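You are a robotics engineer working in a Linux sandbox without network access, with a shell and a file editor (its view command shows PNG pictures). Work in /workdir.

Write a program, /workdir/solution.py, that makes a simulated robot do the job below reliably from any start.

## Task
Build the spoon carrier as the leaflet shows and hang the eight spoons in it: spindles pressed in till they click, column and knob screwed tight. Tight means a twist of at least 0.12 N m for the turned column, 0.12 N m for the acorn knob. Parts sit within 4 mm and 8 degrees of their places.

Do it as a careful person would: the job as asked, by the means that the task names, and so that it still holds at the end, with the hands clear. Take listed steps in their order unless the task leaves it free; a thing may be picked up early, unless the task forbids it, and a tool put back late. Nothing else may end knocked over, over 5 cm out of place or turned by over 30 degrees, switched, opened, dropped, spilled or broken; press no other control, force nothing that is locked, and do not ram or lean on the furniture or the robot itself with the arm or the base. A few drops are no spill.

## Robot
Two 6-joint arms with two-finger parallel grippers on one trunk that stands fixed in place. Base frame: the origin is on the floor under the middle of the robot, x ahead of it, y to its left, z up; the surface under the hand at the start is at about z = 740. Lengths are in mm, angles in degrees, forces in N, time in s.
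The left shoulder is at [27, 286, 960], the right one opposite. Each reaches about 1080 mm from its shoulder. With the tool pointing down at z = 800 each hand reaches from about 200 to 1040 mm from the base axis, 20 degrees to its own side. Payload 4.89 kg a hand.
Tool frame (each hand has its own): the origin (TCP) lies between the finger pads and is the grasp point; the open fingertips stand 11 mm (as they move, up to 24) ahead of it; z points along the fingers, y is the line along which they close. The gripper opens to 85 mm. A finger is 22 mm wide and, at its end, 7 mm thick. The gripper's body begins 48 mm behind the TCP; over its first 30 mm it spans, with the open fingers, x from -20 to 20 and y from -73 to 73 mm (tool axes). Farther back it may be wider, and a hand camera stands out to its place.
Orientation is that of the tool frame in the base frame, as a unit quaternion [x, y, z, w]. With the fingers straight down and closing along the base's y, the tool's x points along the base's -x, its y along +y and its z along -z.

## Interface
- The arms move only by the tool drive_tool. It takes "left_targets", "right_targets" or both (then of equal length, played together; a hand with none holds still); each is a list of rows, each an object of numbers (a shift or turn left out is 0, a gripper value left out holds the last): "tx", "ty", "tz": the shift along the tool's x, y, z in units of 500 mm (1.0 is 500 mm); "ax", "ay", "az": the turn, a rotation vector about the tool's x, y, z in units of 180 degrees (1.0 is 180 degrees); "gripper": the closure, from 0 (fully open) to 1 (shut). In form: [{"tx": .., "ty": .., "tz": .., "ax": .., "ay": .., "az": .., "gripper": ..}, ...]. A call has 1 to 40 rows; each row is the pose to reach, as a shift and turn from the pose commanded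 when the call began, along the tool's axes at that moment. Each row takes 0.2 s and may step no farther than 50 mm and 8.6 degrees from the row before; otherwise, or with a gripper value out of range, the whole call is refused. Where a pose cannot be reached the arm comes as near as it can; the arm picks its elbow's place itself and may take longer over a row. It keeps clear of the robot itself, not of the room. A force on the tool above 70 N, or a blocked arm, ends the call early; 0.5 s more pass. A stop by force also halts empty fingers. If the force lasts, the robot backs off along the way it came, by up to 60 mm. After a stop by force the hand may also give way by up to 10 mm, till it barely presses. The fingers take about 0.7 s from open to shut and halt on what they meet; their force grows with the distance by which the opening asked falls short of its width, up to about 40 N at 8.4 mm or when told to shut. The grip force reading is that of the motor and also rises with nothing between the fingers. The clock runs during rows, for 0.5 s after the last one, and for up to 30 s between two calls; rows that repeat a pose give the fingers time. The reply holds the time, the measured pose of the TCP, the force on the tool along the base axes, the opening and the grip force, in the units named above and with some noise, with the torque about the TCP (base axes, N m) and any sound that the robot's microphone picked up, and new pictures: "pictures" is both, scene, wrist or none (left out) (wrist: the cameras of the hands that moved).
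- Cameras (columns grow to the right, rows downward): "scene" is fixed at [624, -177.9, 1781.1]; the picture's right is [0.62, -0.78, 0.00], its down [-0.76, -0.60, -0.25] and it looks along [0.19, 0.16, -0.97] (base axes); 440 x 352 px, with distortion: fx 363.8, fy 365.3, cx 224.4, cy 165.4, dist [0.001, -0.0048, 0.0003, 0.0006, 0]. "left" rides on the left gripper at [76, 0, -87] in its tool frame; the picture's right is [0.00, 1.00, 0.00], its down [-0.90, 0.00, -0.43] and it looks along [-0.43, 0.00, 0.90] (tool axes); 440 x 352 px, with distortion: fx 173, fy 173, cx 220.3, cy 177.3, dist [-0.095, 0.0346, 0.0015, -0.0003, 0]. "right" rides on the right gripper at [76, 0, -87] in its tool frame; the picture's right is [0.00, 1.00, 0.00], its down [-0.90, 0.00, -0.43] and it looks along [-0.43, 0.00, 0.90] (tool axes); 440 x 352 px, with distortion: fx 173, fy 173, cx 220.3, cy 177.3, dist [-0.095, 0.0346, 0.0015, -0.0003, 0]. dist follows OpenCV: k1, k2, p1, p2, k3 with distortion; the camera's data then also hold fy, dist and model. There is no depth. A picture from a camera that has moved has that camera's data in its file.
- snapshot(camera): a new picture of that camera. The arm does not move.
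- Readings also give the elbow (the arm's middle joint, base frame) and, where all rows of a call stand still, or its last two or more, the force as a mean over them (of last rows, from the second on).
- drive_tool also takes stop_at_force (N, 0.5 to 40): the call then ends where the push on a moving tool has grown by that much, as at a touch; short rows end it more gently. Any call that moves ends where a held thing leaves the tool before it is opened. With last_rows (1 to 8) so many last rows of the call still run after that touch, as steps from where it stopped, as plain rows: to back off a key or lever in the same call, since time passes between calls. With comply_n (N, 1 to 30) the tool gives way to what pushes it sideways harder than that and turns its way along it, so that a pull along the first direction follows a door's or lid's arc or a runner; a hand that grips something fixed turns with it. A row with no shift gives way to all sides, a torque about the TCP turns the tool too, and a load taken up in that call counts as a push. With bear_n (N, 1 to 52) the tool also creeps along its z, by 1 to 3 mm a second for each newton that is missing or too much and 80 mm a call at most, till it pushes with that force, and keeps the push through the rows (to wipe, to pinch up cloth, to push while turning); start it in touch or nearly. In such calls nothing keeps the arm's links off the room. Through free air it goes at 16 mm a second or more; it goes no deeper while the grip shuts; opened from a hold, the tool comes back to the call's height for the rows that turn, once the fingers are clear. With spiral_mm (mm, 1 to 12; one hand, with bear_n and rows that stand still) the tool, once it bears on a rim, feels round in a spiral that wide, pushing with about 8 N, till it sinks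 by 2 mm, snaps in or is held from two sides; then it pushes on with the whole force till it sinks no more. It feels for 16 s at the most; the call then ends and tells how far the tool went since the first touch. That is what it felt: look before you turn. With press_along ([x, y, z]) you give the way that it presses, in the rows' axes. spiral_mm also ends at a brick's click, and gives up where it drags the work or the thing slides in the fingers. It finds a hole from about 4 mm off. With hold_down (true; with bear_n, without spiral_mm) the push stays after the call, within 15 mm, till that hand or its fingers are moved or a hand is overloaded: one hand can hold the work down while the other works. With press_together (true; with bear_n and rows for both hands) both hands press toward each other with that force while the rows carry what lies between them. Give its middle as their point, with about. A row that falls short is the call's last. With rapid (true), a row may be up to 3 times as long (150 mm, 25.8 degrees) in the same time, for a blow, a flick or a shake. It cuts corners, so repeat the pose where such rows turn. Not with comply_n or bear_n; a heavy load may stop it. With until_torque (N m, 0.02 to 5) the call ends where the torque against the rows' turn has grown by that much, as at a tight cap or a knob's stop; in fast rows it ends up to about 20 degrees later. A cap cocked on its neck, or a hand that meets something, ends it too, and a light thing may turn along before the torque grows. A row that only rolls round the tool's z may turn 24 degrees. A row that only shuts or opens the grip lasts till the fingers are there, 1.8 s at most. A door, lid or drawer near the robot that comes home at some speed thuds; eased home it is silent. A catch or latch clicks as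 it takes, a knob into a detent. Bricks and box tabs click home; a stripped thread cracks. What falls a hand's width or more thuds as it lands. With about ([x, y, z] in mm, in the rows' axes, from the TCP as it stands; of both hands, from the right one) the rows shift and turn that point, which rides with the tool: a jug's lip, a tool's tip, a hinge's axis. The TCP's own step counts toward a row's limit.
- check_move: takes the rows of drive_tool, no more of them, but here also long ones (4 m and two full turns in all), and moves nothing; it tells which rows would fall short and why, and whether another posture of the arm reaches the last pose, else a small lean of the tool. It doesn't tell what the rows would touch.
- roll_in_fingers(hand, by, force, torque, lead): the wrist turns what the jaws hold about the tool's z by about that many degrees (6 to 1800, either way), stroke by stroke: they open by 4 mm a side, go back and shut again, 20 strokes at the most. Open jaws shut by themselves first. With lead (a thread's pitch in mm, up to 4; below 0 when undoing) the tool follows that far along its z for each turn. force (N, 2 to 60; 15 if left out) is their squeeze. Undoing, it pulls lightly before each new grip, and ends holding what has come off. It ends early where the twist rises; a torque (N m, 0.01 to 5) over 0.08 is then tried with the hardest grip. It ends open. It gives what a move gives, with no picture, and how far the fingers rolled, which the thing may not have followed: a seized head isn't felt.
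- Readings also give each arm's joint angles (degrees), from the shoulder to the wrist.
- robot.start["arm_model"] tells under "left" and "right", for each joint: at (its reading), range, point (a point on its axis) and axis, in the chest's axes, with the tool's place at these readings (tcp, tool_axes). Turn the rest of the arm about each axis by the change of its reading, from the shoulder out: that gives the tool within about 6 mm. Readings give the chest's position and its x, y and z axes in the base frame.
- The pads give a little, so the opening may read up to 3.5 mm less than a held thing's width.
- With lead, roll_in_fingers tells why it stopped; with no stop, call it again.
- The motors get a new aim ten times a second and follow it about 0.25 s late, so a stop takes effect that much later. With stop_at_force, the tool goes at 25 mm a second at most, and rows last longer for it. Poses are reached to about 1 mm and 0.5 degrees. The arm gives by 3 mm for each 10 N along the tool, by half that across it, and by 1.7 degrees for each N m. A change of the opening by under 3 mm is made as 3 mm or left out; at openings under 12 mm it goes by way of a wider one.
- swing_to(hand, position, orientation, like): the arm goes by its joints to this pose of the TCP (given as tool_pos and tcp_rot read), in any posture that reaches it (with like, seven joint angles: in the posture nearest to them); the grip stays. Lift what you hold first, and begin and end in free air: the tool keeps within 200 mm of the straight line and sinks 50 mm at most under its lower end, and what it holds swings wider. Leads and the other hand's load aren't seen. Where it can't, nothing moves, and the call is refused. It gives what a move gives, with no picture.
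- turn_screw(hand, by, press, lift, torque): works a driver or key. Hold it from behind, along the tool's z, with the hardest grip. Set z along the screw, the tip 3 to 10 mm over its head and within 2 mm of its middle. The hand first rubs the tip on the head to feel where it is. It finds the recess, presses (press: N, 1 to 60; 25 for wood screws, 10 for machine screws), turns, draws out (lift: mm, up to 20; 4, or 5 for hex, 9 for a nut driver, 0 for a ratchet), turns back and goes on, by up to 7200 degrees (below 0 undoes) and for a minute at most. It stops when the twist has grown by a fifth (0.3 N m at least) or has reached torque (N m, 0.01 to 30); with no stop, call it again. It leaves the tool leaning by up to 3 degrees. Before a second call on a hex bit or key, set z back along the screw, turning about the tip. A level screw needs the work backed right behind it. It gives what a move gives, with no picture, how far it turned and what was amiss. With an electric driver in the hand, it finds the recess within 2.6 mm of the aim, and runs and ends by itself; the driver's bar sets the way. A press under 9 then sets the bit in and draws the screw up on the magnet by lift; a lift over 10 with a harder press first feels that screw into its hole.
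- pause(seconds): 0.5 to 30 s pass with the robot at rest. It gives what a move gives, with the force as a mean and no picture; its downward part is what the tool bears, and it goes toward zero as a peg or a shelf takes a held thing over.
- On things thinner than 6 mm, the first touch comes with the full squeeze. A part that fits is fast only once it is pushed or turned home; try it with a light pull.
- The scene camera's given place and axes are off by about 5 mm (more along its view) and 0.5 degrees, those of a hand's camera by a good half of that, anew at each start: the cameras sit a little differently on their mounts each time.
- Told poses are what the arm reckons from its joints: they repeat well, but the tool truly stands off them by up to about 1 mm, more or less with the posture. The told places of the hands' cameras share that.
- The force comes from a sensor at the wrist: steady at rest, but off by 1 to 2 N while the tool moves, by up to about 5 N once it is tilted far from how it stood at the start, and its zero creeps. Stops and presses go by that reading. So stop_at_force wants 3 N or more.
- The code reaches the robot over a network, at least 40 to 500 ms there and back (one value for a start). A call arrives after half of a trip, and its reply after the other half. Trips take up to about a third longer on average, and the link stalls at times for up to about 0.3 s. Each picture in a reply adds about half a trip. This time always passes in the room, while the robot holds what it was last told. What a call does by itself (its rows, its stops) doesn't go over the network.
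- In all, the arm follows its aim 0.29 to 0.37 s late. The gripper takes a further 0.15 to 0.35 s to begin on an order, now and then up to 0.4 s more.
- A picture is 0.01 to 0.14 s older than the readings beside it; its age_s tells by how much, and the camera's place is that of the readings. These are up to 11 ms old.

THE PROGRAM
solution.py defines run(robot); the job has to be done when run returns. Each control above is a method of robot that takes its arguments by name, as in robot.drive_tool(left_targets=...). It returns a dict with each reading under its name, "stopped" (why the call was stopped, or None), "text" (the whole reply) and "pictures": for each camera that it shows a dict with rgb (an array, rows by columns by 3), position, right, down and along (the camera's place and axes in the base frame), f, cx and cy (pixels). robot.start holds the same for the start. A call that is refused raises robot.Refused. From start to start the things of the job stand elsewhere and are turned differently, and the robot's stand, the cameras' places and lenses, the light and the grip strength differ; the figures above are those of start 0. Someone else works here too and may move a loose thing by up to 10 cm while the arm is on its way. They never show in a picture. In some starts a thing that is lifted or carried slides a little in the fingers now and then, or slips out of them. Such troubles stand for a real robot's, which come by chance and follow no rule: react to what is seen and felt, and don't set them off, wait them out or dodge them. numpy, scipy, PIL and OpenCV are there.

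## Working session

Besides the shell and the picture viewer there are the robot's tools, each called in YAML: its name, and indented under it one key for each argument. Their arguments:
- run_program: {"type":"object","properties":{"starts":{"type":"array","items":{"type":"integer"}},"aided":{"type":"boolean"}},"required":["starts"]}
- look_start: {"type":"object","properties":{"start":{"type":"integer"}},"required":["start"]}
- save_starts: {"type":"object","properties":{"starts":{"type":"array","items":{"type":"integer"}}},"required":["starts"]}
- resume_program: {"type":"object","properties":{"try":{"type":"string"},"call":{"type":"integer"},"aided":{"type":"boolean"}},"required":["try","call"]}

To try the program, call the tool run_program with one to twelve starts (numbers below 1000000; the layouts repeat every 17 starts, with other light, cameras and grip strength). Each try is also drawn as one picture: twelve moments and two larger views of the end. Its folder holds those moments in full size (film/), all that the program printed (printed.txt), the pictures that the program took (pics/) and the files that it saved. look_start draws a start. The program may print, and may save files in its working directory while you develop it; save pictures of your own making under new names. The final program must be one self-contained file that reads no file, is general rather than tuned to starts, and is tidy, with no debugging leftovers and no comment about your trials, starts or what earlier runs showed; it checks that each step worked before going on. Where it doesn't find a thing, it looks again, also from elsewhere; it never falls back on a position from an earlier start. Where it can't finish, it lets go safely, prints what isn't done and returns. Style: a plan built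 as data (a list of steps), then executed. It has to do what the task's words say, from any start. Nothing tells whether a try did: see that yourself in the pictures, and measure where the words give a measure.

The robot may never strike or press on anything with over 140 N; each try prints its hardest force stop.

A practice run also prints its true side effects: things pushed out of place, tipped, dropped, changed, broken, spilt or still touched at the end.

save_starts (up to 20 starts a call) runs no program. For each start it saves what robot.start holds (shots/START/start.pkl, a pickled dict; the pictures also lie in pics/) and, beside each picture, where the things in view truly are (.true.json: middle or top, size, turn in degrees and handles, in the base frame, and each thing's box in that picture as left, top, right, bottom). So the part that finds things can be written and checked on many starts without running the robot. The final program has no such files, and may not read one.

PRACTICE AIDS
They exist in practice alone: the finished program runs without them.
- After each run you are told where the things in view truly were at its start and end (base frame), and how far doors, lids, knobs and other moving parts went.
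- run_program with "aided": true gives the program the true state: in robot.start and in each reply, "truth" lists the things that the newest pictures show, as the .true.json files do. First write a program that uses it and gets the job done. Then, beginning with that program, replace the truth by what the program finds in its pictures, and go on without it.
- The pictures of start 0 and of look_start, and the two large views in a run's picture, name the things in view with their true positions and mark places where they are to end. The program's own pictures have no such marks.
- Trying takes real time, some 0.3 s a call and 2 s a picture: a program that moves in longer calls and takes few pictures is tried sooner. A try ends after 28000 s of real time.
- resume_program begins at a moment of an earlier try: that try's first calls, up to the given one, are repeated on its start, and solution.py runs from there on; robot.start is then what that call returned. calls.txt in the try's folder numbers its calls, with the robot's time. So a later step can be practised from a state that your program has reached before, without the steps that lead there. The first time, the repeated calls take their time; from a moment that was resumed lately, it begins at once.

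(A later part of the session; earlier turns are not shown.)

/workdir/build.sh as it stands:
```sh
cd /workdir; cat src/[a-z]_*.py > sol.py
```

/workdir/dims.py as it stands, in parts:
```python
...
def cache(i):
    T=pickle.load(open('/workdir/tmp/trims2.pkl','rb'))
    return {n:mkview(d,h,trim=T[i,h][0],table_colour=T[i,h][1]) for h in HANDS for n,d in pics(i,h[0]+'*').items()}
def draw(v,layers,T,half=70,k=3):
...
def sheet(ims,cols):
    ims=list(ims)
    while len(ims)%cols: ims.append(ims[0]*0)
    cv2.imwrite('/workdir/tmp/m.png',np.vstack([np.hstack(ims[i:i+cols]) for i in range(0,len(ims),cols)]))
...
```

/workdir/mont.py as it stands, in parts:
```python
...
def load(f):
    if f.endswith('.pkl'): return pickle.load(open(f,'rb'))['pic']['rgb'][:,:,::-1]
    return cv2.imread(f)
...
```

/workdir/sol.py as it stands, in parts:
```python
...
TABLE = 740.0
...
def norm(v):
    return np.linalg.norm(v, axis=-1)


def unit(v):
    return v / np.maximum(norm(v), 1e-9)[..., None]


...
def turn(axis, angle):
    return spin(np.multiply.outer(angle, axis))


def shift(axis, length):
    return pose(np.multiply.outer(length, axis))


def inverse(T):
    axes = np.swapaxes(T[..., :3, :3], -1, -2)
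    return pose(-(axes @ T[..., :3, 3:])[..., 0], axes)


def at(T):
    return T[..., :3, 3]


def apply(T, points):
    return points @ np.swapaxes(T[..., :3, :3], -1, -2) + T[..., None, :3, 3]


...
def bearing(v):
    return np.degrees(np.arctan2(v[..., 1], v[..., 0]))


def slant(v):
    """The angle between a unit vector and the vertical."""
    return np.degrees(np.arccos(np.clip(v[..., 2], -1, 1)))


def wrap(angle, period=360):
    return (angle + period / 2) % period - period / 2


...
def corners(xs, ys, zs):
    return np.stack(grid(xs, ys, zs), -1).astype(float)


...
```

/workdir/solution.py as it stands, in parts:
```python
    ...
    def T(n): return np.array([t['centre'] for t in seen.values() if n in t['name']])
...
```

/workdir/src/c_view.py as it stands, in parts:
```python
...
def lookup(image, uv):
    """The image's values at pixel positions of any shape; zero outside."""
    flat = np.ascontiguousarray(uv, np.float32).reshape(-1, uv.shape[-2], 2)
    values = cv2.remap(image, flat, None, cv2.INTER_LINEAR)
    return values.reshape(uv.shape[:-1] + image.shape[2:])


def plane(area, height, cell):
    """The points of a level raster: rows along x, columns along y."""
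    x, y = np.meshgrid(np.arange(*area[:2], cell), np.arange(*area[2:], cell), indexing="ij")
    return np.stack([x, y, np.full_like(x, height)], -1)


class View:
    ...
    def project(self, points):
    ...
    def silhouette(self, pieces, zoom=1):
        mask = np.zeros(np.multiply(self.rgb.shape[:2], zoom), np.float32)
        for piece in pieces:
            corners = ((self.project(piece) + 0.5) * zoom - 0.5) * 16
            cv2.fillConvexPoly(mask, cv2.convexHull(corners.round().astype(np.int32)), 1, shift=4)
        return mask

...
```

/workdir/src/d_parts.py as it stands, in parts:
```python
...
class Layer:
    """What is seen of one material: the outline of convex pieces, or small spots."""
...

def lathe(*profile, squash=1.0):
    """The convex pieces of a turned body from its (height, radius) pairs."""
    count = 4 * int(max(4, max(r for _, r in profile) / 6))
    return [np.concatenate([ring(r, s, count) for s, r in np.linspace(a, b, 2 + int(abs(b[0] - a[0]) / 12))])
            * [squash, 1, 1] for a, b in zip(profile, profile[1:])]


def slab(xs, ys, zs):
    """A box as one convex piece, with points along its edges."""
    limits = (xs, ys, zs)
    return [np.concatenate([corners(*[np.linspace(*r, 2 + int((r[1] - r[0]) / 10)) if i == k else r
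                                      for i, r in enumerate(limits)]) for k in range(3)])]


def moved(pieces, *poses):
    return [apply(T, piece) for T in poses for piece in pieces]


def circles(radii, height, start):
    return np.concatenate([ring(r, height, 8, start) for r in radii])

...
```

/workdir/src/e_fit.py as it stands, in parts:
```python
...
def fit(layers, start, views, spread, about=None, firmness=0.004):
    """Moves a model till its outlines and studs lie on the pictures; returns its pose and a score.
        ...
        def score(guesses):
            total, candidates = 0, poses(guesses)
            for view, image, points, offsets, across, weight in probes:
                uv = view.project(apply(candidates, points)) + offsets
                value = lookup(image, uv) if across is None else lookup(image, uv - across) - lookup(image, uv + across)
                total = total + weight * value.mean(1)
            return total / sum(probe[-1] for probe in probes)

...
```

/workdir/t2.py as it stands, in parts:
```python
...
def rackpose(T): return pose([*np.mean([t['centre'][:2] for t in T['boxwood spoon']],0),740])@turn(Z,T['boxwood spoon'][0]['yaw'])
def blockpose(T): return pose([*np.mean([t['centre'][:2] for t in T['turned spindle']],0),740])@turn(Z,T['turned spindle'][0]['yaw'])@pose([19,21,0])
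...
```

View /workdir/tmp/m.png

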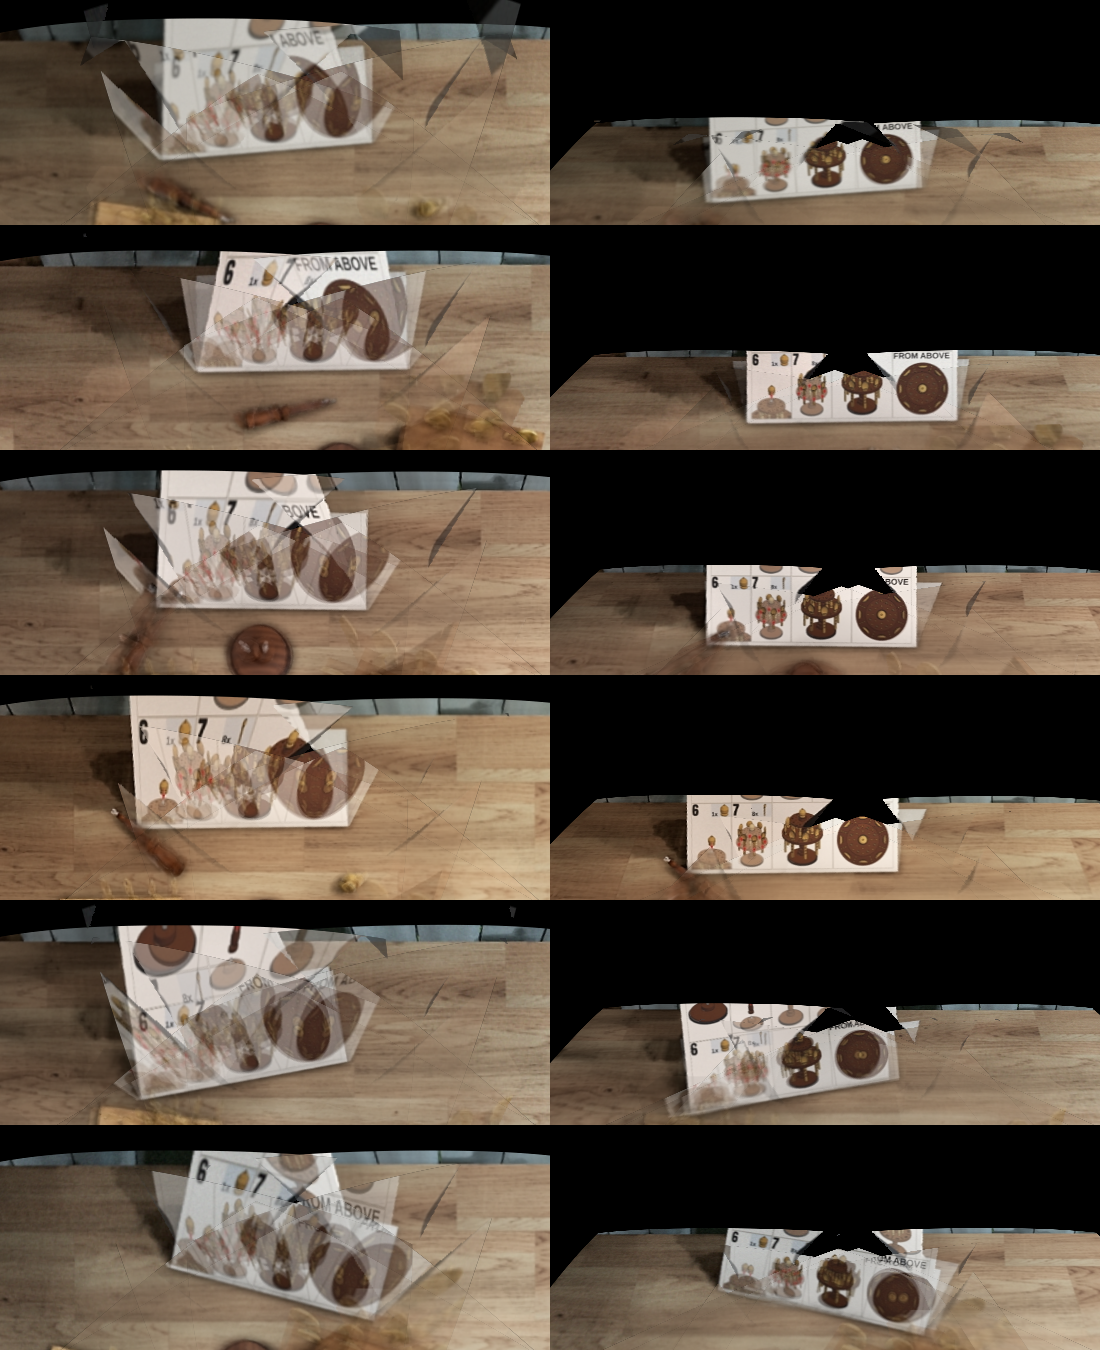

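```bash
cd /workdir && python3 - <<'EOF'
s=open('src/d_parts.py').read()
s=s[:s.index('FOOT=')]
s=s.replace('''def lathe(''','''@dataclass(eq=False)
class Kind:
    """A sort of thing.

    solids: upright blocks (half length, half width, radius around them, bottom, top) that contain it.
    rests: its poses above a point of the table; period: the turn after which it looks the same (0: any).
    """
    name: str
    layers: list
    solids: list
    rests: list = field(default_factory=lambda: [pose()])
    period: float = 0

    def __post_init__(self):
        self.material, self.pieces = self.layers[0].material, self.layers[0].pieces
        points = np.concatenate([piece for layer in self.layers for piece in layer.pieces])
        self.points = points[np.unique((points // 11).astype(int), axis=0, return_index=True)[1]]
        self.length = points[:, 2].max()
        self.middle = shift(Z, self.length / 2)


@dataclass(eq=False)
class Thing:
    """A thing where it was last known to be; one that stands in another moves with it."""
    kind: Kind
    local: np.ndarray
    holder: "Thing" = None
    seat: int = None

    @property
    def pose(self):
        return self.local if self.holder is None else self.holder.pose @ self.local

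    @property
    def middle(self):
        return at(self.pose @ self.kind.middle)

    def put(self, T, holder=None, seat=None):
        self.local = T if holder is None else inverse(holder.pose) @ T
        self.holder, self.seat = holder, seat


def lathe(''',1)
s+='''
def lying(height, length):
    """The rest of a thing on its side, with its x up."""
    return shift(Z, height) @ turn(Y, -90) @ shift(Z, -length / 2)


FOOT = Kind("foot", [
    Layer("walnut", lathe((8, 59), (14, 59), (18, 55)) + lathe((18, 20), (36, 20))),
    Layer("paper", lathe((36, 4), (52, 4)), weight=0.5),
], [(0, 0, 62, 0, 19), (0, 0, 20, 0, 36), (0, 0, 4, 0, 52)])

COLUMN = Kind("column", [
    Layer("walnut", lathe((0, 15), (9, 15), (15, 11), (22, 12.5), (31, 13.3), (40, 12.8), (52, 10.5), (62, 9.5),
                          (66, 11), (68, 10), (76, 15), (79, 15), (79, 7), (141, 7), (141, 5.2), (162, 5.2))),
    Layer("paper", lathe((162, 4), (177, 4)), weight=0.2),
], [(0, 0, 15, 0, 79), (0, 0, 7, 79, 141), (0, 0, 5, 141, 177)], [lying(15, 177), lying(30, 177)])

SLOTTED = Kind("slotted wheel", [
    Layer("walnut", lathe((0, 82.5), (10, 82.5)) + lathe((10, 15), (22, 15))),
    Layer("brass", spots=circles((60, 68, 76), 10.5, 22.5)),
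    Layer("hole", spots=np.r_[circles([41], 10, 22.5), circles([70], 10, 0)]),
], [(0, 0, 83, 0, 11), (0, 0, 15, 0, 22)], period=45)

SMALL = Kind("small wheel", [
    Layer("walnut", lathe((0, 52), (10, 52)) + lathe((10, 15), (22, 15))),
    Layer("brass", spots=circles((28, 44), 10.5, 0)),
    Layer("hole", spots=circles([41], 10, 22.5)),
], [(0, 0, 52, 0, 11), (0, 0, 15, 0, 22)], period=45)

SPINDLE = Kind("spindle", [
    Layer("boxwood", lathe((0, 4.5), (10, 4.5), (10, 6.5), (14, 5.5), (24, 7), (38, 4.5), (44, 6.5), (48, 4.5),
                           (52, 6.2), (58, 6.2), (61, 5), (61, 3.1), (66, 3.1), (69, 1.5))),
], [(0, 0, 6.8, 0, 61), (0, 0, 3, 61, 69)], [lying(7, 69)])

KNOB = Kind("knob", [
    Layer("boxwood", lathe((0, 12), (5, 12), (5, 10), (8, 10), (13, 13.6), (24, 13.6), (31, 9), (35, 2.5), (38, 2))),
], [(0, 0, 13.6, 0, 29), (0, 0, 6, 29, 38)], [lying(13.3, 38), pose()])

SPOON = Kind("spoon", [
    Layer("boxwood", lathe((0, 3), (4, 6), (87, 6), squash=0.42) + slab((-2.5, 2.5), (-10.5, 10.5), (87, 94))
          + lathe((90, 7), (96, 12.5), (103, 15), (109, 15.5), (116, 14.6), (123, 11.5), (128, 6.5), (130, 2),
                  squash=0.26)),
], [(0, 3.5, 2.5, 0, 87), (0, 11.5, 4, 87, 130)], [lying(4, 130)], period=360)

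BLOCK = Kind("spindle block", [
    Layer("pine", slab((-120, 120), (-42, 42), (0, 15))),
], [(120, 42, 0, 0, 15), (82, 0, 4, 0, 30)], period=180)

RACK = Kind("spoon rack", [
    Layer("cherry", slab((-48.5, 48.5), (-121, 121), (100, 108)) + slab((-48.5, 48.5), (-121, 121), (0, 8))
          + slab((-48.5, 48.5), (-121, -113), (0, 108)) + slab((-48.5, 48.5), (113, 121), (0, 108))),
], [(48.5, 121, 0, 0, 108)], period=180)

LEAFLET = Kind("leaflet", [
    Layer("paper", slab((0, 3), (-210, 210), (0, 300))),
], [(4, 212, 0, 0, 310)], [turn(Y, 30)], period=180)
'''
open('src/d_parts.py','w').write(s)
s=open('src/e_fit.py').read()
s+='''

def upright(T):
    return slant(T[..., :3, 2]) < 45


def refine(kind, start, views, doubt=4.0):
    """Fits a thing that rests on the table; a lying column may be propped up."""
    about = start @ kind.middle
    swing = np.degrees(doubt / norm(kind.points - at(kind.middle)).max())
    if kind is LEAFLET:
        return fit(kind.layers, start, views, (doubt, doubt, 0, 0, 0, swing))
    if upright(start):
        return fit(kind.layers, start, views, (doubt, doubt, 0, 0, 0, 1.3 * swing * (kind.period > 0)), about)
    propped = 1.5 * (kind is COLUMN)
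    return fit(kind.layers, start, views, (propped * doubt, doubt, doubt, swing, propped * swing, 0), about)


def search(kind, views, others, area, count=4):
    """The likeliest pose of a thing within an area of the table, and its score."""
    cell, rim = (2.0, 7) if kind.material == "boxwood" else (3.0, 9)
    shades = {kind.material, "walnut"} != {"walnut"}
    hiding = [apply(thing.pose, piece) for thing in others for piece in thing.kind.pieces
              if {kind.material, thing.kind.material} not in ({"walnut", "boxwood"}, {"walnut", "pine"})]
    clear = [view.open * (1 - cv2.dilate(view.silhouette(hiding), np.ones((5, 5)))) for view in views]
    guesses = []
    for rest in kind.rests:
        pieces = moved(kind.pieces, rest)
        points = np.concatenate(pieces)
        half = int((norm(points[:, :2]).max() + rim) / cell) + 2
        level = 0 if kind is LEAFLET else pieces[0][:, 2].max() if upright(rest) else at(rest)[2]
        raster = plane(np.add(area, np.multiply([-1, 1, -1, 1], half * cell)), TABLE + level, cell)
        total = weight = 1e-3
        for view, mask in zip(views, clear):
            uv = view.project(raster)
            share = lookup(mask, uv) * unit(view.eye - raster)[..., 2] ** 6
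            total, weight = total + share * lookup(view.maps[kind.material], uv), weight + share
        image = (total / (weight + 0.02)).astype(np.float32)
        period = kind.period if upright(rest) else 360
        yaws = [0] if period < 90 else np.arange(-period / 2, period / 2, max(3, 200 / half))
        scores = []
        for yaw in yaws:
            inside = np.zeros((2 * half + 1,) * 2, np.float32)
            for piece in moved(pieces, turn(Z, yaw)):
                hull = cv2.convexHull(((piece[:, 1::-1] / cell + half) * 16).round().astype(np.int32))
                cv2.fillConvexPoly(inside, hull, 1, shift=4)
            depth = cv2.distanceTransform(inside.astype(np.uint8), cv2.DIST_L2, 3) * cell
            around = cv2.distanceTransform(1 - inside.astype(np.uint8), cv2.DIST_L2, 3) * cell
            band, border = inside * (depth < 4 * rim), (around > 0) & (around < rim)
            scores.append(cv2.matchTemplate(image, (band / band.sum() - border / border.sum()).astype(np.float32),
                                            cv2.TM_CCORR))
        scores = np.array(scores)
        for _ in range(count):
            k, i, j = np.unravel_index(scores.argmax(), scores.shape)
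            place = raster[i + half, j + half] - level * Z
            turns = (-15, 0, 15) if period == 45 else [yaws[k]]
            guesses += [(scores[k, i, j], pose(place) @ turn(Z, yaw) @ rest) for yaw in turns]
            alike = np.abs(wrap(np.subtract(yaws, yaws[k]), max(period, 90))) < 40
            scores[alike, max(i - 10, 0):i + 11, max(j - 10, 0):j + 11] = -1
    best = max(score for score, _ in guesses)
    fits = [refine(kind, T, views, 5.0) + (score,) for score, T in guesses if score >= min(best, 0.5 * best)]
    search.info = [(round(float(s), 2), round(float(c), 2), at(T @ kind.middle).round().tolist()) for T, s, c in sorted(fits, key=lambda f: -f[1] - f[2] / 2)]
    return max(fits, key=lambda f: f[1] + f[2] / 2)[:2]
'''
open('src/e_fit.py','w').write(s)
EOF
sh build.sh; cat > t5.py <<'EOF'
from t2 import *
NAMES={'foot':'round foot','column':'turned column','knob':'acorn knob','slotted wheel':'slotted wheel','small wheel':'small wheel'}
W={};ims=[]
for i in range(17):
    V=cache(i);T=tru(i);vs=[V[k] for k in V if k[1]=='s'];things=[];s=f'{i:2d}';t0=time.time()
    for K in (LEAFLET,RACK,BLOCK,SLOTTED,SMALL,FOOT,COLUMN,KNOB):
        P,sc=search(K,vs,things,(1000,1200,-200,400) if K is LEAFLET else (630,1120,-560,660))
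        th=Thing(K,P);things.append(th)
        ref=np.array(T[NAMES[K.name]][0]['centre']) if K.name in NAMES else at(rackpose(T)) if K is RACK else at(blockpose(T)@shift(X,-41)) if K is BLOCK else th.middle
        e=norm((th.middle-ref)[:2 if K is not COLUMN else 3])
        other=[x for x in search.info if norm(np.array(x[2])-th.middle)>30]
        s+=f" {K.name[:4]} {e:.0f}/{sc:.2f}/{other[0][0] if other else 0:.2f}"
    print(s,f'{time.time()-t0:.0f}s',flush=True);W[i]=[(t.kind.name,t.pose) for t in things]
    ims.append(draw([V[k] for k in V if 'column' in k][0],COLUMN.layers,things[6].pose,70,2))
pickle.dump(W,open('tmp/worlds.pkl','wb'));sheet(ims,6)
EOF
python3 t5.py
```

```text
 0 leaf 0/0.55/0.41 spoo 1/0.35/0.21 spin 2/0.48/0.30 slot 1/0.73/0.10 smal 1/0.63/0.10 foot 0/0.53/0.00 colu 3/0.43/0.29 knob 3/0.26/0.14 9s
 1 leaf 0/0.60/0.10 spoo 1/0.35/0.18 spin 2/0.47/0.23 slot 1/0.69/0.00 smal 1/0.65/0.13 foot 1/0.52/0.00 colu 2/0.43/0.19 knob 3/0.30/0.00 7s
 2 leaf 0/0.13/0.08 spoo 1/0.38/0.19 spin 4/0.49/0.23 slot 2/0.74/0.09 smal 2/0.66/0.18 foot 1/0.52/0.07 colu 2/0.45/0.18 knob 1/0.43/0.10 8s
 3 leaf 0/0.60/0.40 spoo 2/0.37/0.17 spin 1/0.53/0.30 slot 1/0.69/0.11 smal 1/0.69/0.11 foot 1/0.54/0.00 colu 2/0.42/0.14 knob 9/0.25/0.00 9s
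 4 leaf 0/0.31/0.07 spoo 1/0.32/0.16 spin 4/0.38/0.21 slot 1/0.71/0.10 smal 0/0.59/0.11 foot 1/0.50/0.00 colu 1/0.40/0.21 knob 2/0.37/0.00 8s
 5 leaf 0/0.57/0.39 spoo 1/0.30/0.13 spin 2/0.51/0.27 slot 1/0.69/0.11 smal 1/0.64/0.12 foot 1/0.53/0.00 colu 1/0.46/0.28 knob 6/0.35/0.00 8s
 6 leaf 0/0.60/0.38 spoo 2/0.39/0.14 spin 1/0.56/0.36 slot 0/0.78/0.00 smal 0/0.67/0.12 foot 1/0.54/0.00 colu 1/0.47/0.24 knob 2/0.36/0.00 7s
 7 leaf 0/0.61/0.30 spoo 1/0.34/0.19 spin 0/0.47/0.25 slot 2/0.73/0.00 smal 1/0.69/0.13 foot 2/0.52/0.00 colu 2/0.44/0.17 knob 1/0.42/0.00 8s
 8 leaf 0/0.59/0.37 spoo 2/0.33/0.15 spin 3/0.48/0.32 slot 1/0.73/0.00 smal 2/0.71/0.13 foot 1/0.54/0.00 colu 3/0.45/0.24 knob 3/0.35/0.00 7s
 9 leaf 0/0.38/0.10 spoo 0/0.29/0.15 spin 4/0.35/0.23 slot 1/0.67/0.09 smal 1/0.57/0.13 foot 1/0.48/0.00 colu 1/0.40/0.19 knob 1/0.32/0.00 8s
10 leaf 0/0.61/0.41 spoo 0/0.40/0.21 spin 2/0.52/0.27 slot 0/0.78/0.00 smal 1/0.76/0.14 foot 1/0.57/0.00 colu 1/0.48/0.26 knob 5/0.30/0.00 6s
11 leaf 0/0.57/0.04 spoo 1/0.39/0.19 spin 2/0.48/0.31 slot 0/0.76/0.00 smal 0/0.73/0.12 foot 1/0.55/0.00 colu 1/0.47/0.16 knob 3/0.30/0.00 7s
12 leaf 0/0.61/0.42 spoo 1/0.43/0.18 spin 3/0.46/0.22 slot 2/0.75/0.10 smal 1/0.67/0.14 foot 0/0.53/0.00 colu 1/0.47/0.29 knob 4/0.29/0.00 7s
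13 leaf 0/0.40/0.12 spoo 2/0.35/0.19 spin 3/0.45/0.23 slot 1/0.72/0.13 smal 1/0.70/0.11 foot 0/0.48/0.00 colu 4/0.40/0.22 knob 4/0.28/0.00 7s
14 leaf 0/0.55/0.41 spoo 3/0.27/0.08 spin 2/0.46/0.28 slot 0/0.74/0.12 smal 0/0.60/0.15 foot 2/0.46/0.00 colu 1/0.41/0.17 knob 1/0.31/0.00 7s
15 leaf 0/0.50/0.08 spoo 2/0.30/0.18 spin 2/0.50/0.34 slot 1/0.70/0.12 smal 2/0.62/0.12 foot 1/0.50/0.00 colu 24/0.21/0.14 knob 5/0.24/0.00 7s
16 leaf 0/0.49/0.31 spoo 1/0.35/0.21 spin 4/0.33/0.20 slot 0/0.69/0.09 smal 2/0.62/0.10 foot 1/0.53/0.00 colu 1/0.38/0.11 knob 2/0.36/0.00 7s
```

View /workdir/tmp/m.png

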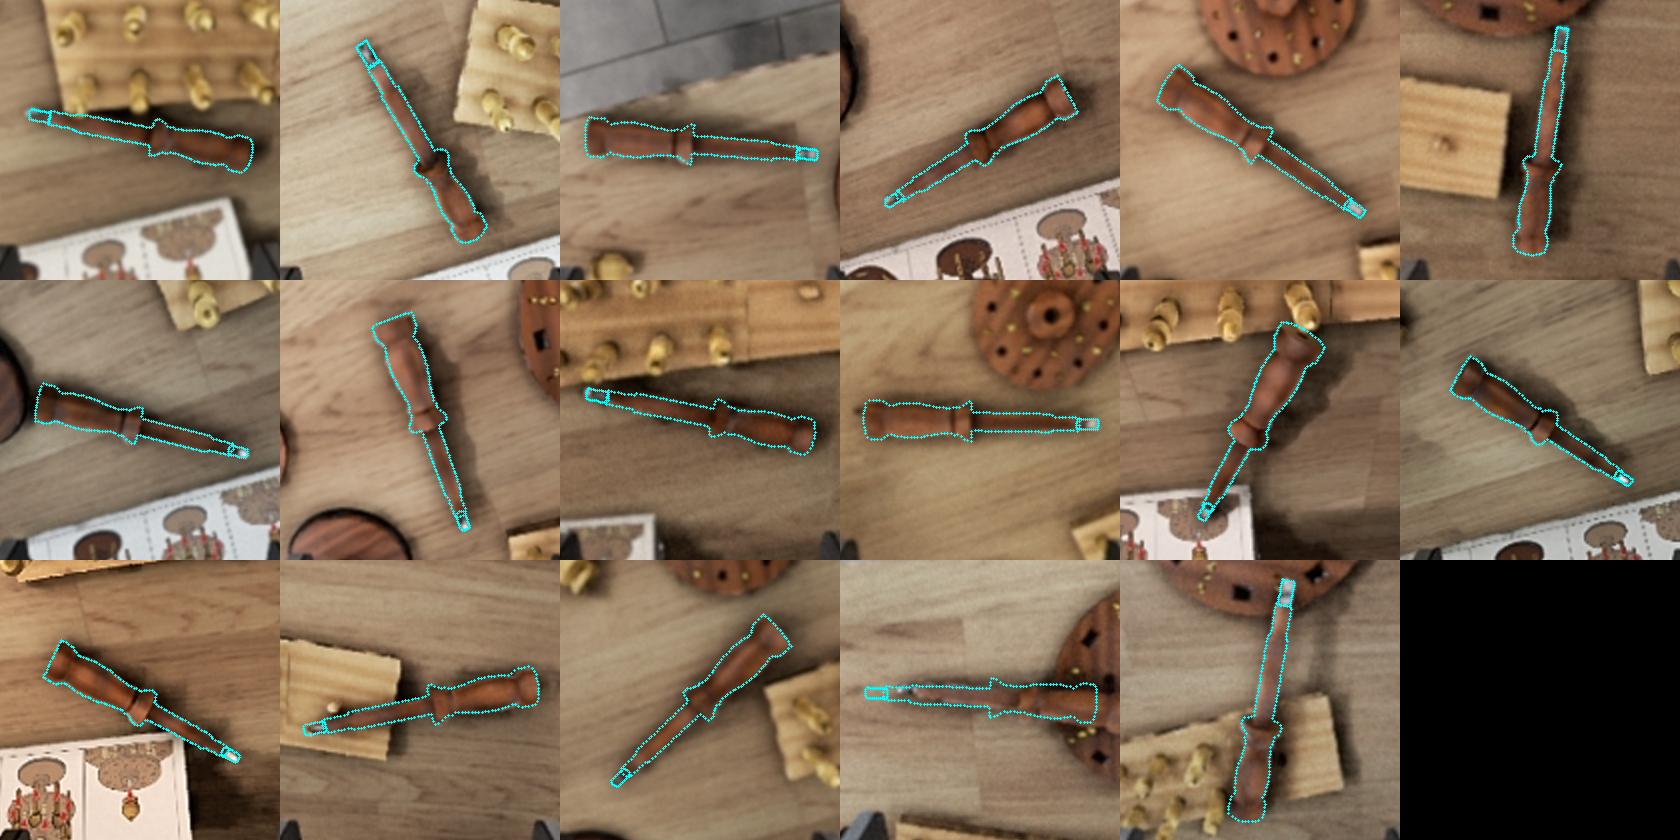

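```bash
cd /workdir && cat > t3.py <<'EOF'
from t2 import *
W=pickle.load(open('tmp/worlds.pkl','rb'));ims=[]
for i in range(17): print(i,at(W[i][0][1]),bearing(W[i][0][1][:3,0]).round())
for i in (2,4,9,13):
    V=cache(i)
    for k in ('ls1','ls2','ls3','rs2'):
        v=V[k];im=v.picture['rgb'][...,::-1].copy()
        cv2.drawContours(im,cv2.findContours(v.silhouette(moved(LEAFLET.pieces,W[i][0][1])).astype(np.uint8),1,1)[0],-1,(255,255,0));ims.append(im)
sheet(ims,4)
EOF
python3 t3.py
```

```text
0 [1095.44   63.96  740.  ] 5.0
1 [1067.81   96.78  740.  ] 4.0
2 [1190.57  305.71  740.  ] 86.0
3 [1107.55   -5.51  740.  ] 1.0
4 [1063.01  124.1   740.  ] -12.0
5 [1076.36  -59.43  740.  ] -3.0
6 [1100.12  -81.2   740.  ] -1.0
7 [1038.11  110.2   740.  ] 10.0
8 [1092.08  -37.11  740.  ] -5.0
9 [1086.48   89.68  740.  ] -4.0
10 [1081.6    76.42  740.  ] -1.0
11 [1083.15  -26.73  740.  ] -2.0
12 [1093.87  112.3   740.  ] 1.0
13 [1038.32   27.96  740.  ] -14.0
14 [1112.91    5.32  740.  ] 0.0
15 [1059.73   53.3   740.  ] -15.0
16 [1042.42  -75.64  740.  ] -11.0
```

View /workdir/tmp/m.png

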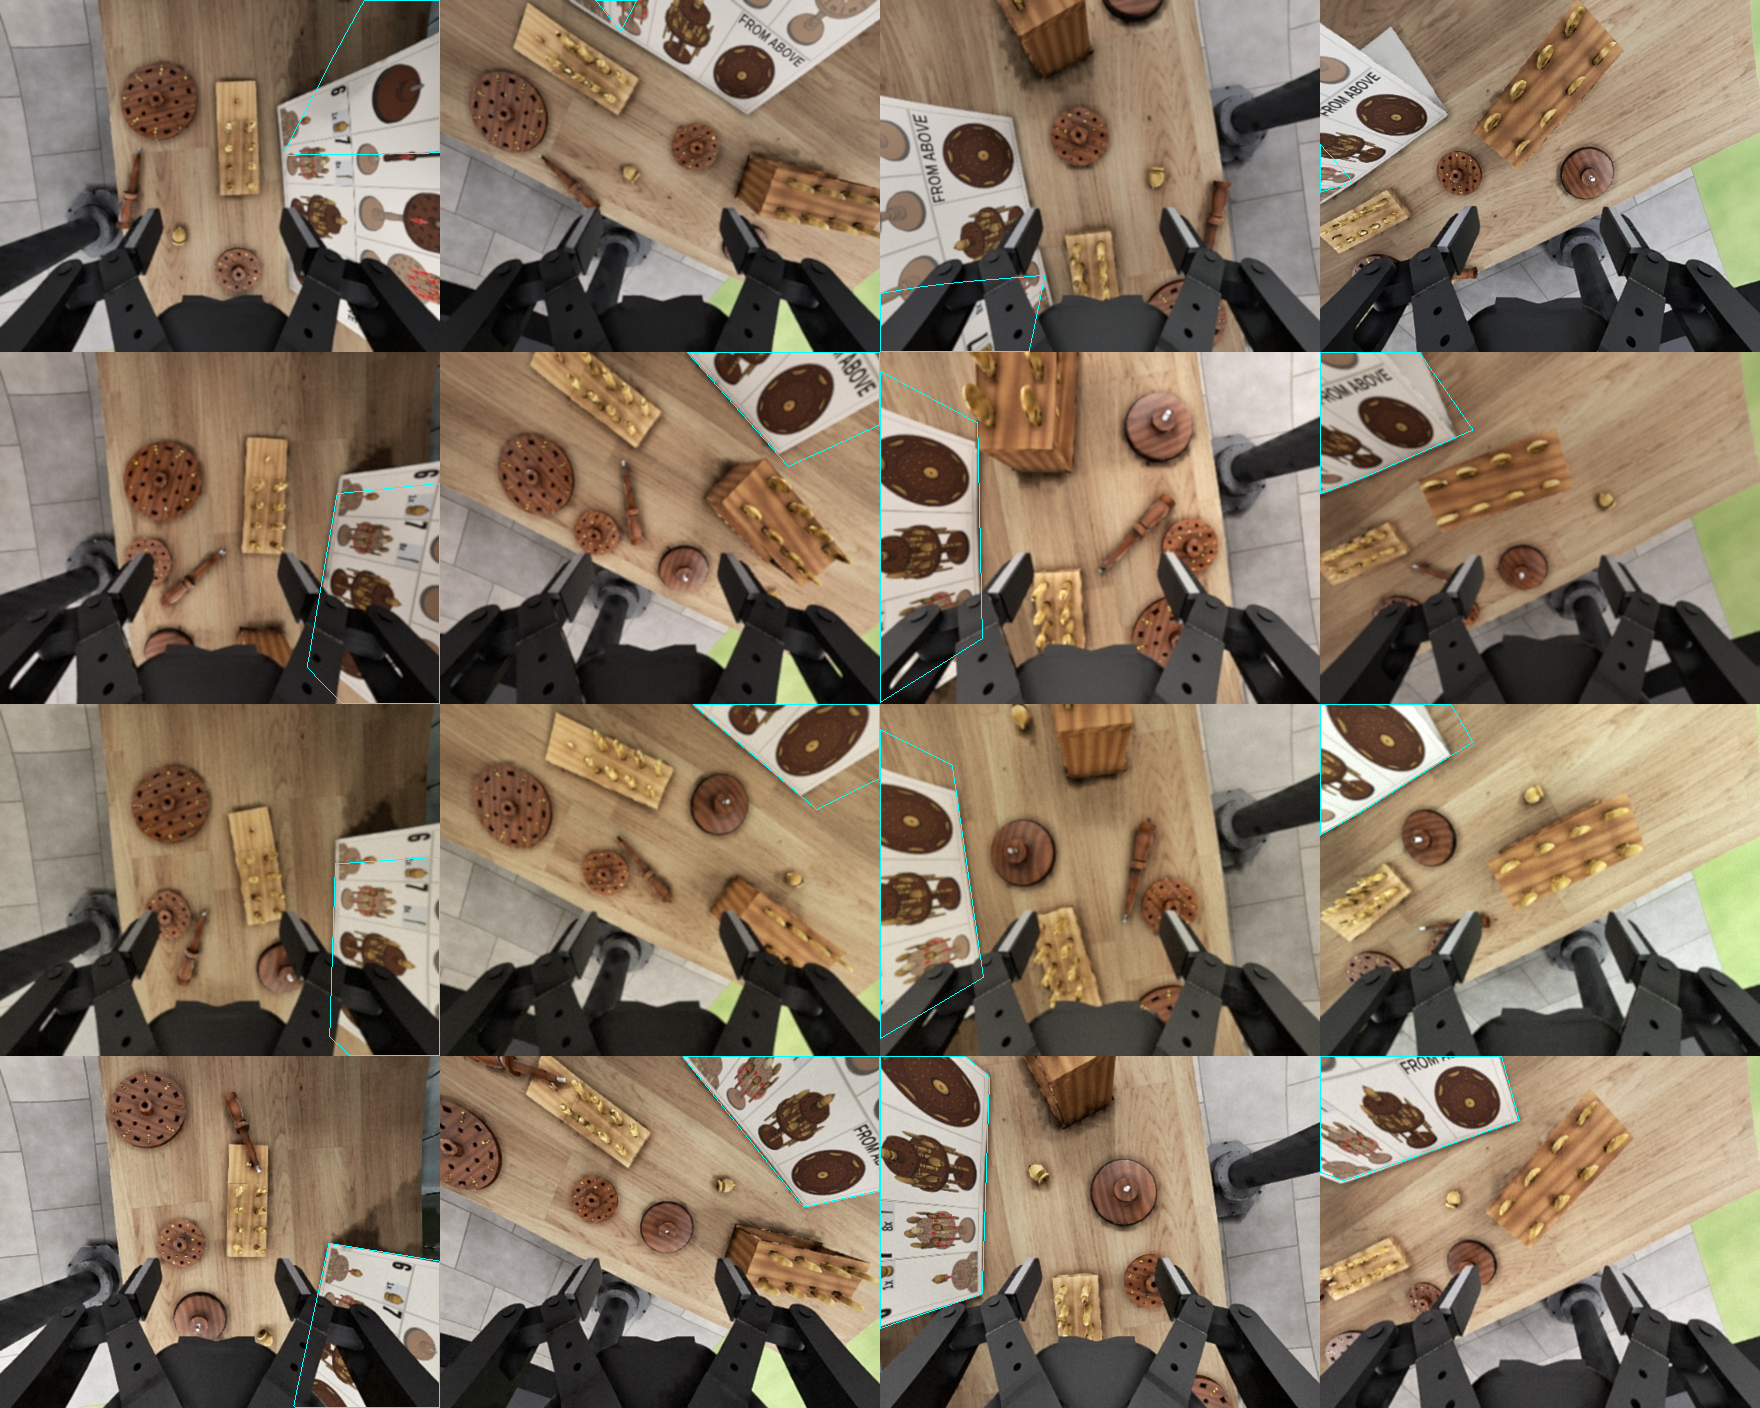

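```bash
cd /workdir && python3 - <<'EOF'
s=open('src/d_parts.py').read()
s=s.replace('''    rests: its poses above a point of the table; period: the turn after which it looks the same (0: any).
''','''    slack: how far a fit may shift and turn it at rest. rests: its poses above a point of the table.
    period: the turn about its axis after which it looks the same (0: any).
''').replace('''    solids: list
''','''    solids: list
    slack: tuple
''')
s=s.replace('''def lying(height, length):
    """The rest of a thing on its side, with its x up."""
    return shift(Z, height) @ turn(Y, -90) @ shift(Z, -length / 2)''','''def lying(height, length, pitch=0):
    """The rest of a thing on its side, with its -x up."""
    return shift(Z, height) @ turn(Y, 90 - pitch) @ shift(Z, -length / 2)''')
s=s.replace("(0, 0, 4, 0, 52)])","(0, 0, 4, 0, 52)], (4, 4, 0, 0, 0, 0))")
s=s.replace("(0, 0, 5, 141, 177)], [lying(15, 177), lying(30, 177)])","(0, 0, 5, 141, 177)], (12, 4, 5, 0, 5, 4),\n    [lying(15, 177), lying(28, 177)])")
s=s.replace("22)], period=45)","22)], (4, 4, 0, 0, 0, 7), period=45)")
s=s.replace("[lying(7, 69)])","(4, 3, 0, 0, 0, 7), [lying(7, 69)])").replace("[lying(13.3, 38), pose()])","(4, 4, 0, 0, 0, 15), [lying(13.3, 38), pose()])")
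s=s.replace("[lying(4, 130)], period","(5, 3, 0, 0, 0, 4), [lying(4, 130)], period")
s=s.replace("30)], period=180)","30)], (4, 4, 0, 0, 0, 3), period=180)").replace("108)], period=180)","108)], (4, 4, 0, 0, 0, 3), period=180)")
s=s.replace("[turn(Y, 30)], period","(5, 35, 0, 0, 0, 2), [turn(Y, 30)], period")
open('src/d_parts.py','w').write(s)
s=open('src/e_fit.py').read()
a=s.index('def refine');b=s.index('def search')
s=s[:a]+'''def refine(kind, start, views):
    """Fits a thing that rests on the table."""
    level = pose(at(start @ kind.middle)) @ turn(Z, bearing(start[:3, 1]) - 90)
    return fit(kind.layers, start, views, kind.slack, level)


'''+s[b:]
s=s.replace("views, 5.0) +","views) +").replace('''    shades = {kind.material, "walnut"} != {"walnut"}\n''','')
s=s.replace('''            turns = (-15, 0, 15) if period == 45 else [yaws[k]]
            guesses += [(scores[k, i, j], pose(place) @ turn(Z, yaw) @ rest) for yaw in turns]
''','''            nudges = (turn(Z, [-15, 0, 15]) if period == 45 else shift(X, [-20, 0, 20]) if kind is COLUMN
                      else [pose()])
            guesses += [(scores[k, i, j], pose(place) @ turn(Z, yaws[k]) @ nudge @ rest) for nudge in nudges]
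''').replace("min(best, 0.5 * best)","min(best, 0.6 * best)")
open('src/e_fit.py','w').write(s)
EOF
sh build.sh; sed -i 's/(1000,1200,-200,400)/(880,1200,-300,400)/' t5.py; python3 t5.py | cut -c1-20,110-170
cat > t6.py <<'EOF'
from t2 import *
W=pickle.load(open('tmp/worlds.pkl','rb'));ims=[];E=[];E2=[]
BS=pose(corners([-16,22,60,98],[-21,21],[7]));RS=pose(corners([-28,28],[-84,-28,28,84],[24]))
for i in range(17):
    V=cache(i);vs=[V[k] for k in V if k[1]=='s'];w=dict(W[i]);T=tru(i)
    cl=[V[k] for k in V if 'spindle' in k]
    B=w['spindle block']
    L=[Layer('boxwood',moved(SPINDLE.pieces[2:],*BS))]
    sc=[fit(L,B@turn(Z,a),vs,(1,1,0,0,0,0))[1] for a in (0,180)];B=B@turn(Z,180*np.argmax(sc))
    B=refine(BLOCK,B,cl)[0]
    f=[fit(SPINDLE.layers,B@S,cl,(1.5,1.5,0,0,0,0),B@S) for S in BS]
    d=np.array([at(inverse(B@S)@x[0])[:2] for S,x in zip(BS,f)])
    tt=np.array([t['centre'][:2] for t in T['turned spindle']]);P=at(B@BS)[:,:2]
    e=[(B[:2,:2].T@(t-P[norm(P-t).argmin()])) for t in tt]
    cr=[V[k] for k in V if 'spoon' in k];R=refine(RACK,w['spoon rack'],cr)[0]
    LS=[Layer('boxwood',SPOON.pieces[3:])]
    g=[fit(LS,R@S,cr,(1.5,1.5,0,0,0,0),R@S) for S in RS];d2=np.array([at(inverse(R@S)@x[0])[:2] for S,x in zip(RS,g)])
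    tt=np.array([t['centre'][:2] for t in T['boxwood spoon']]);P=at(R@RS)[:,:2]
    e2=[(R[:2,:2].T@(t-P[norm(P-t).argmin()])) for t in tt]
    print(i,np.round(sc,2),bearing(B[:3,0]).round(),'fit',d.mean(0),d.std(0),np.round(min(x[1] for x in f),2),'tru',np.mean(e,0),'|',d2.mean(0),d2.std(0),np.round(min(x[1] for x in g),2),np.mean(e2,0))
    E.append(np.r_[d.mean(0),np.mean(e,0),d2.mean(0),np.mean(e2,0)])
    if i in (3,6): 
        ims+=[draw(v,[Layer('',moved(SPINDLE.pieces,S)) for S in BS],B,70,4) for v in cl[:1]]+[draw(v,[Layer('',moved(SPOON.pieces[3:],S)) for S in RS],R,70,4) for v in cr]
print(np.mean(E,0),np.std(E,0));sheet(ims,3)
EOF
python3 t6.py
```

```text
0 [0.08 0.26] -98.0 fit [0.71 0.56] [0.6  1.14] 0.19 tru [ 0.7  -1.04] | [-2.21 -0.12] [0.88 0.47] 0.32 [-1.73 -0.88]
1 [0.09 0.26] -117.0 fit [ 0.66 -0.23] [0.7  1.47] 0.12 tru [ 0.94 -0.96] | [-2.54  0.32] [0.58 0.71] 0.36 [-0.36 -1.25]
2 [0.1  0.25] -93.0 fit [ 0.91 -0.35] [0.56 0.44] 0.2 tru [ 2.16 -0.39] | [-2.28 -0.02] [0.81 0.5 ] 0.38 [ 0.23 -1.18]
3 [0.08 0.26] -92.0 fit [ 0.76 -1.44] [0.91 0.87] 0.12 tru [ 0.32 -0.93] | [-2.58  0.07] [0.81 0.62] 0.34 [-1.25 -0.87]
4 [0.11 0.24] -97.0 fit [ 1.2  -1.33] [0.87 1.53] 0.25 tru [ 1.57 -0.19] | [-4.   -0.66] [1.32 0.56] 0.33 [0.04 0.06]
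5 [0.07 0.26] -99.0 fit [ 1.2  -1.56] [0.77 1.61] 0.14 tru [ 1.87 -1.12] | [-2.5  -0.05] [0.59 0.56] 0.38 [-0.13  1.  ]
6 [0.28 0.1 ] -89.0 fit [ 1.46 -1.08] [0.96 1.03] 0.19 tru [ 1.   -0.36] | [-1.95 -0.05] [1.06 0.74] 0.34 [0.18 0.61]
7 [0.09 0.28] -98.0 fit [ 0.85 -0.87] [0.93 0.82] 0.2 tru [ 0.19 -0.6 ] | [-2.18 -0.12] [0.5 0.3] 0.37 [ 0.77 -1.08]
8 [0.09 0.28] -93.0 fit [ 1.49 -0.92] [0.59 1.06] 0.2 tru [ 1.51 -2.21] | [-2.15 -0.  ] [0.6  0.63] 0.39 [-2.49 -0.56]
9 [0.22 0.06] -84.0 fit [ 1.08 -1.55] [0.94 1.41] 0.16 tru [ 1.75 -0.29] | [-2.38  0.06] [0.9  0.44] 0.3 [-1.    0.41]
10 [0.3  0.11] -91.0 fit [ 0.84 -0.58] [1.04 0.73] 0.23 tru [ 0.62 -0.77] | [-2.93  0.32] [0.76 0.75] 0.33 [-0.4  -1.73]
11 [0.08 0.29] -97.0 fit [ 1.24 -1.22] [0.59 1.18] 0.23 tru [ 1.68 -1.64] | [-1.72 -0.28] [0.65 0.39] 0.33 [ 0.8  -0.29]
12 [0.24 0.1 ] -89.0 fit [-0.17 -2.02] [1.42 1.62] 0.15 tru [ 2.16 -1.55] | [-2.92 -0.1 ] [0.97 0.86] 0.29 [-0.31 -0.11]
13 [0.12 0.23] -96.0 fit [ 0.9 -1.4] [0.77 0.82] 0.13 tru [ 1.72 -2.16] | [-2.23  0.1 ] [0.61 0.49] 0.38 [-1.03 -2.45]
14 [0.28 0.11] -89.0 fit [ 0.72 -0.51] [0.39 0.91] 0.21 tru [ 1.81 -0.73] | [-2.1   0.17] [0.34 0.43] 0.34 [-0.1   2.95]
15 [0.12 0.27] -103.0 fit [ 0.91 -0.34] [0.48 0.57] 0.27 tru [ 0.67 -0.79] | [-2.41 -0.34] [0.91 0.75] 0.3 [-2.42 -0.58]
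16 [0.26 0.09] -81.0 fit [ 0.61 -1.42] [0.49 0.83] 0.13 tru [ 1.39 -2.02] | [-2.14  0.15] [0.71 0.52] 0.34 [-0.81 -0.78]
[ 0.9  -0.96  1.3  -1.04 -2.42 -0.03 -0.59 -0.4 ] [0.37 0.62 0.61 0.63 0.49 0.23 0.94 1.18]Traceback (most recent call last):
  File "/workdir/t5.py", line 7, in <module>
    P,sc=search(K,vs,things,(880,1200,-300,400) if K is LEAFLET else (630,1120,-560,660))
         ~~~~~~^^^^^^^^^^^^^^^^^^^^^^^^^^^^^^^^^^^^^^^^^^^^^^^^^^^^^^^^^^^^^^^^^^^^^^^^^^
  File "/workdir/sol.py", line 493, in search
    pieces = moved(kind.pieces, rest)
  File "/workdir/sol.py", line 360, in moved
    return [apply(T, piece) for T in poses for piece in pieces]
            ~~~~~^^^^^^^^^^
  File "/workdir/sol.py", line 72, in apply
    return points @ np.swapaxes(T[..., :3, :3], -1, -2) + T[..., None, :3, 3]
                                ~^^^^^^^^^^^^^
TypeError: 'int' object is not subscriptable
```

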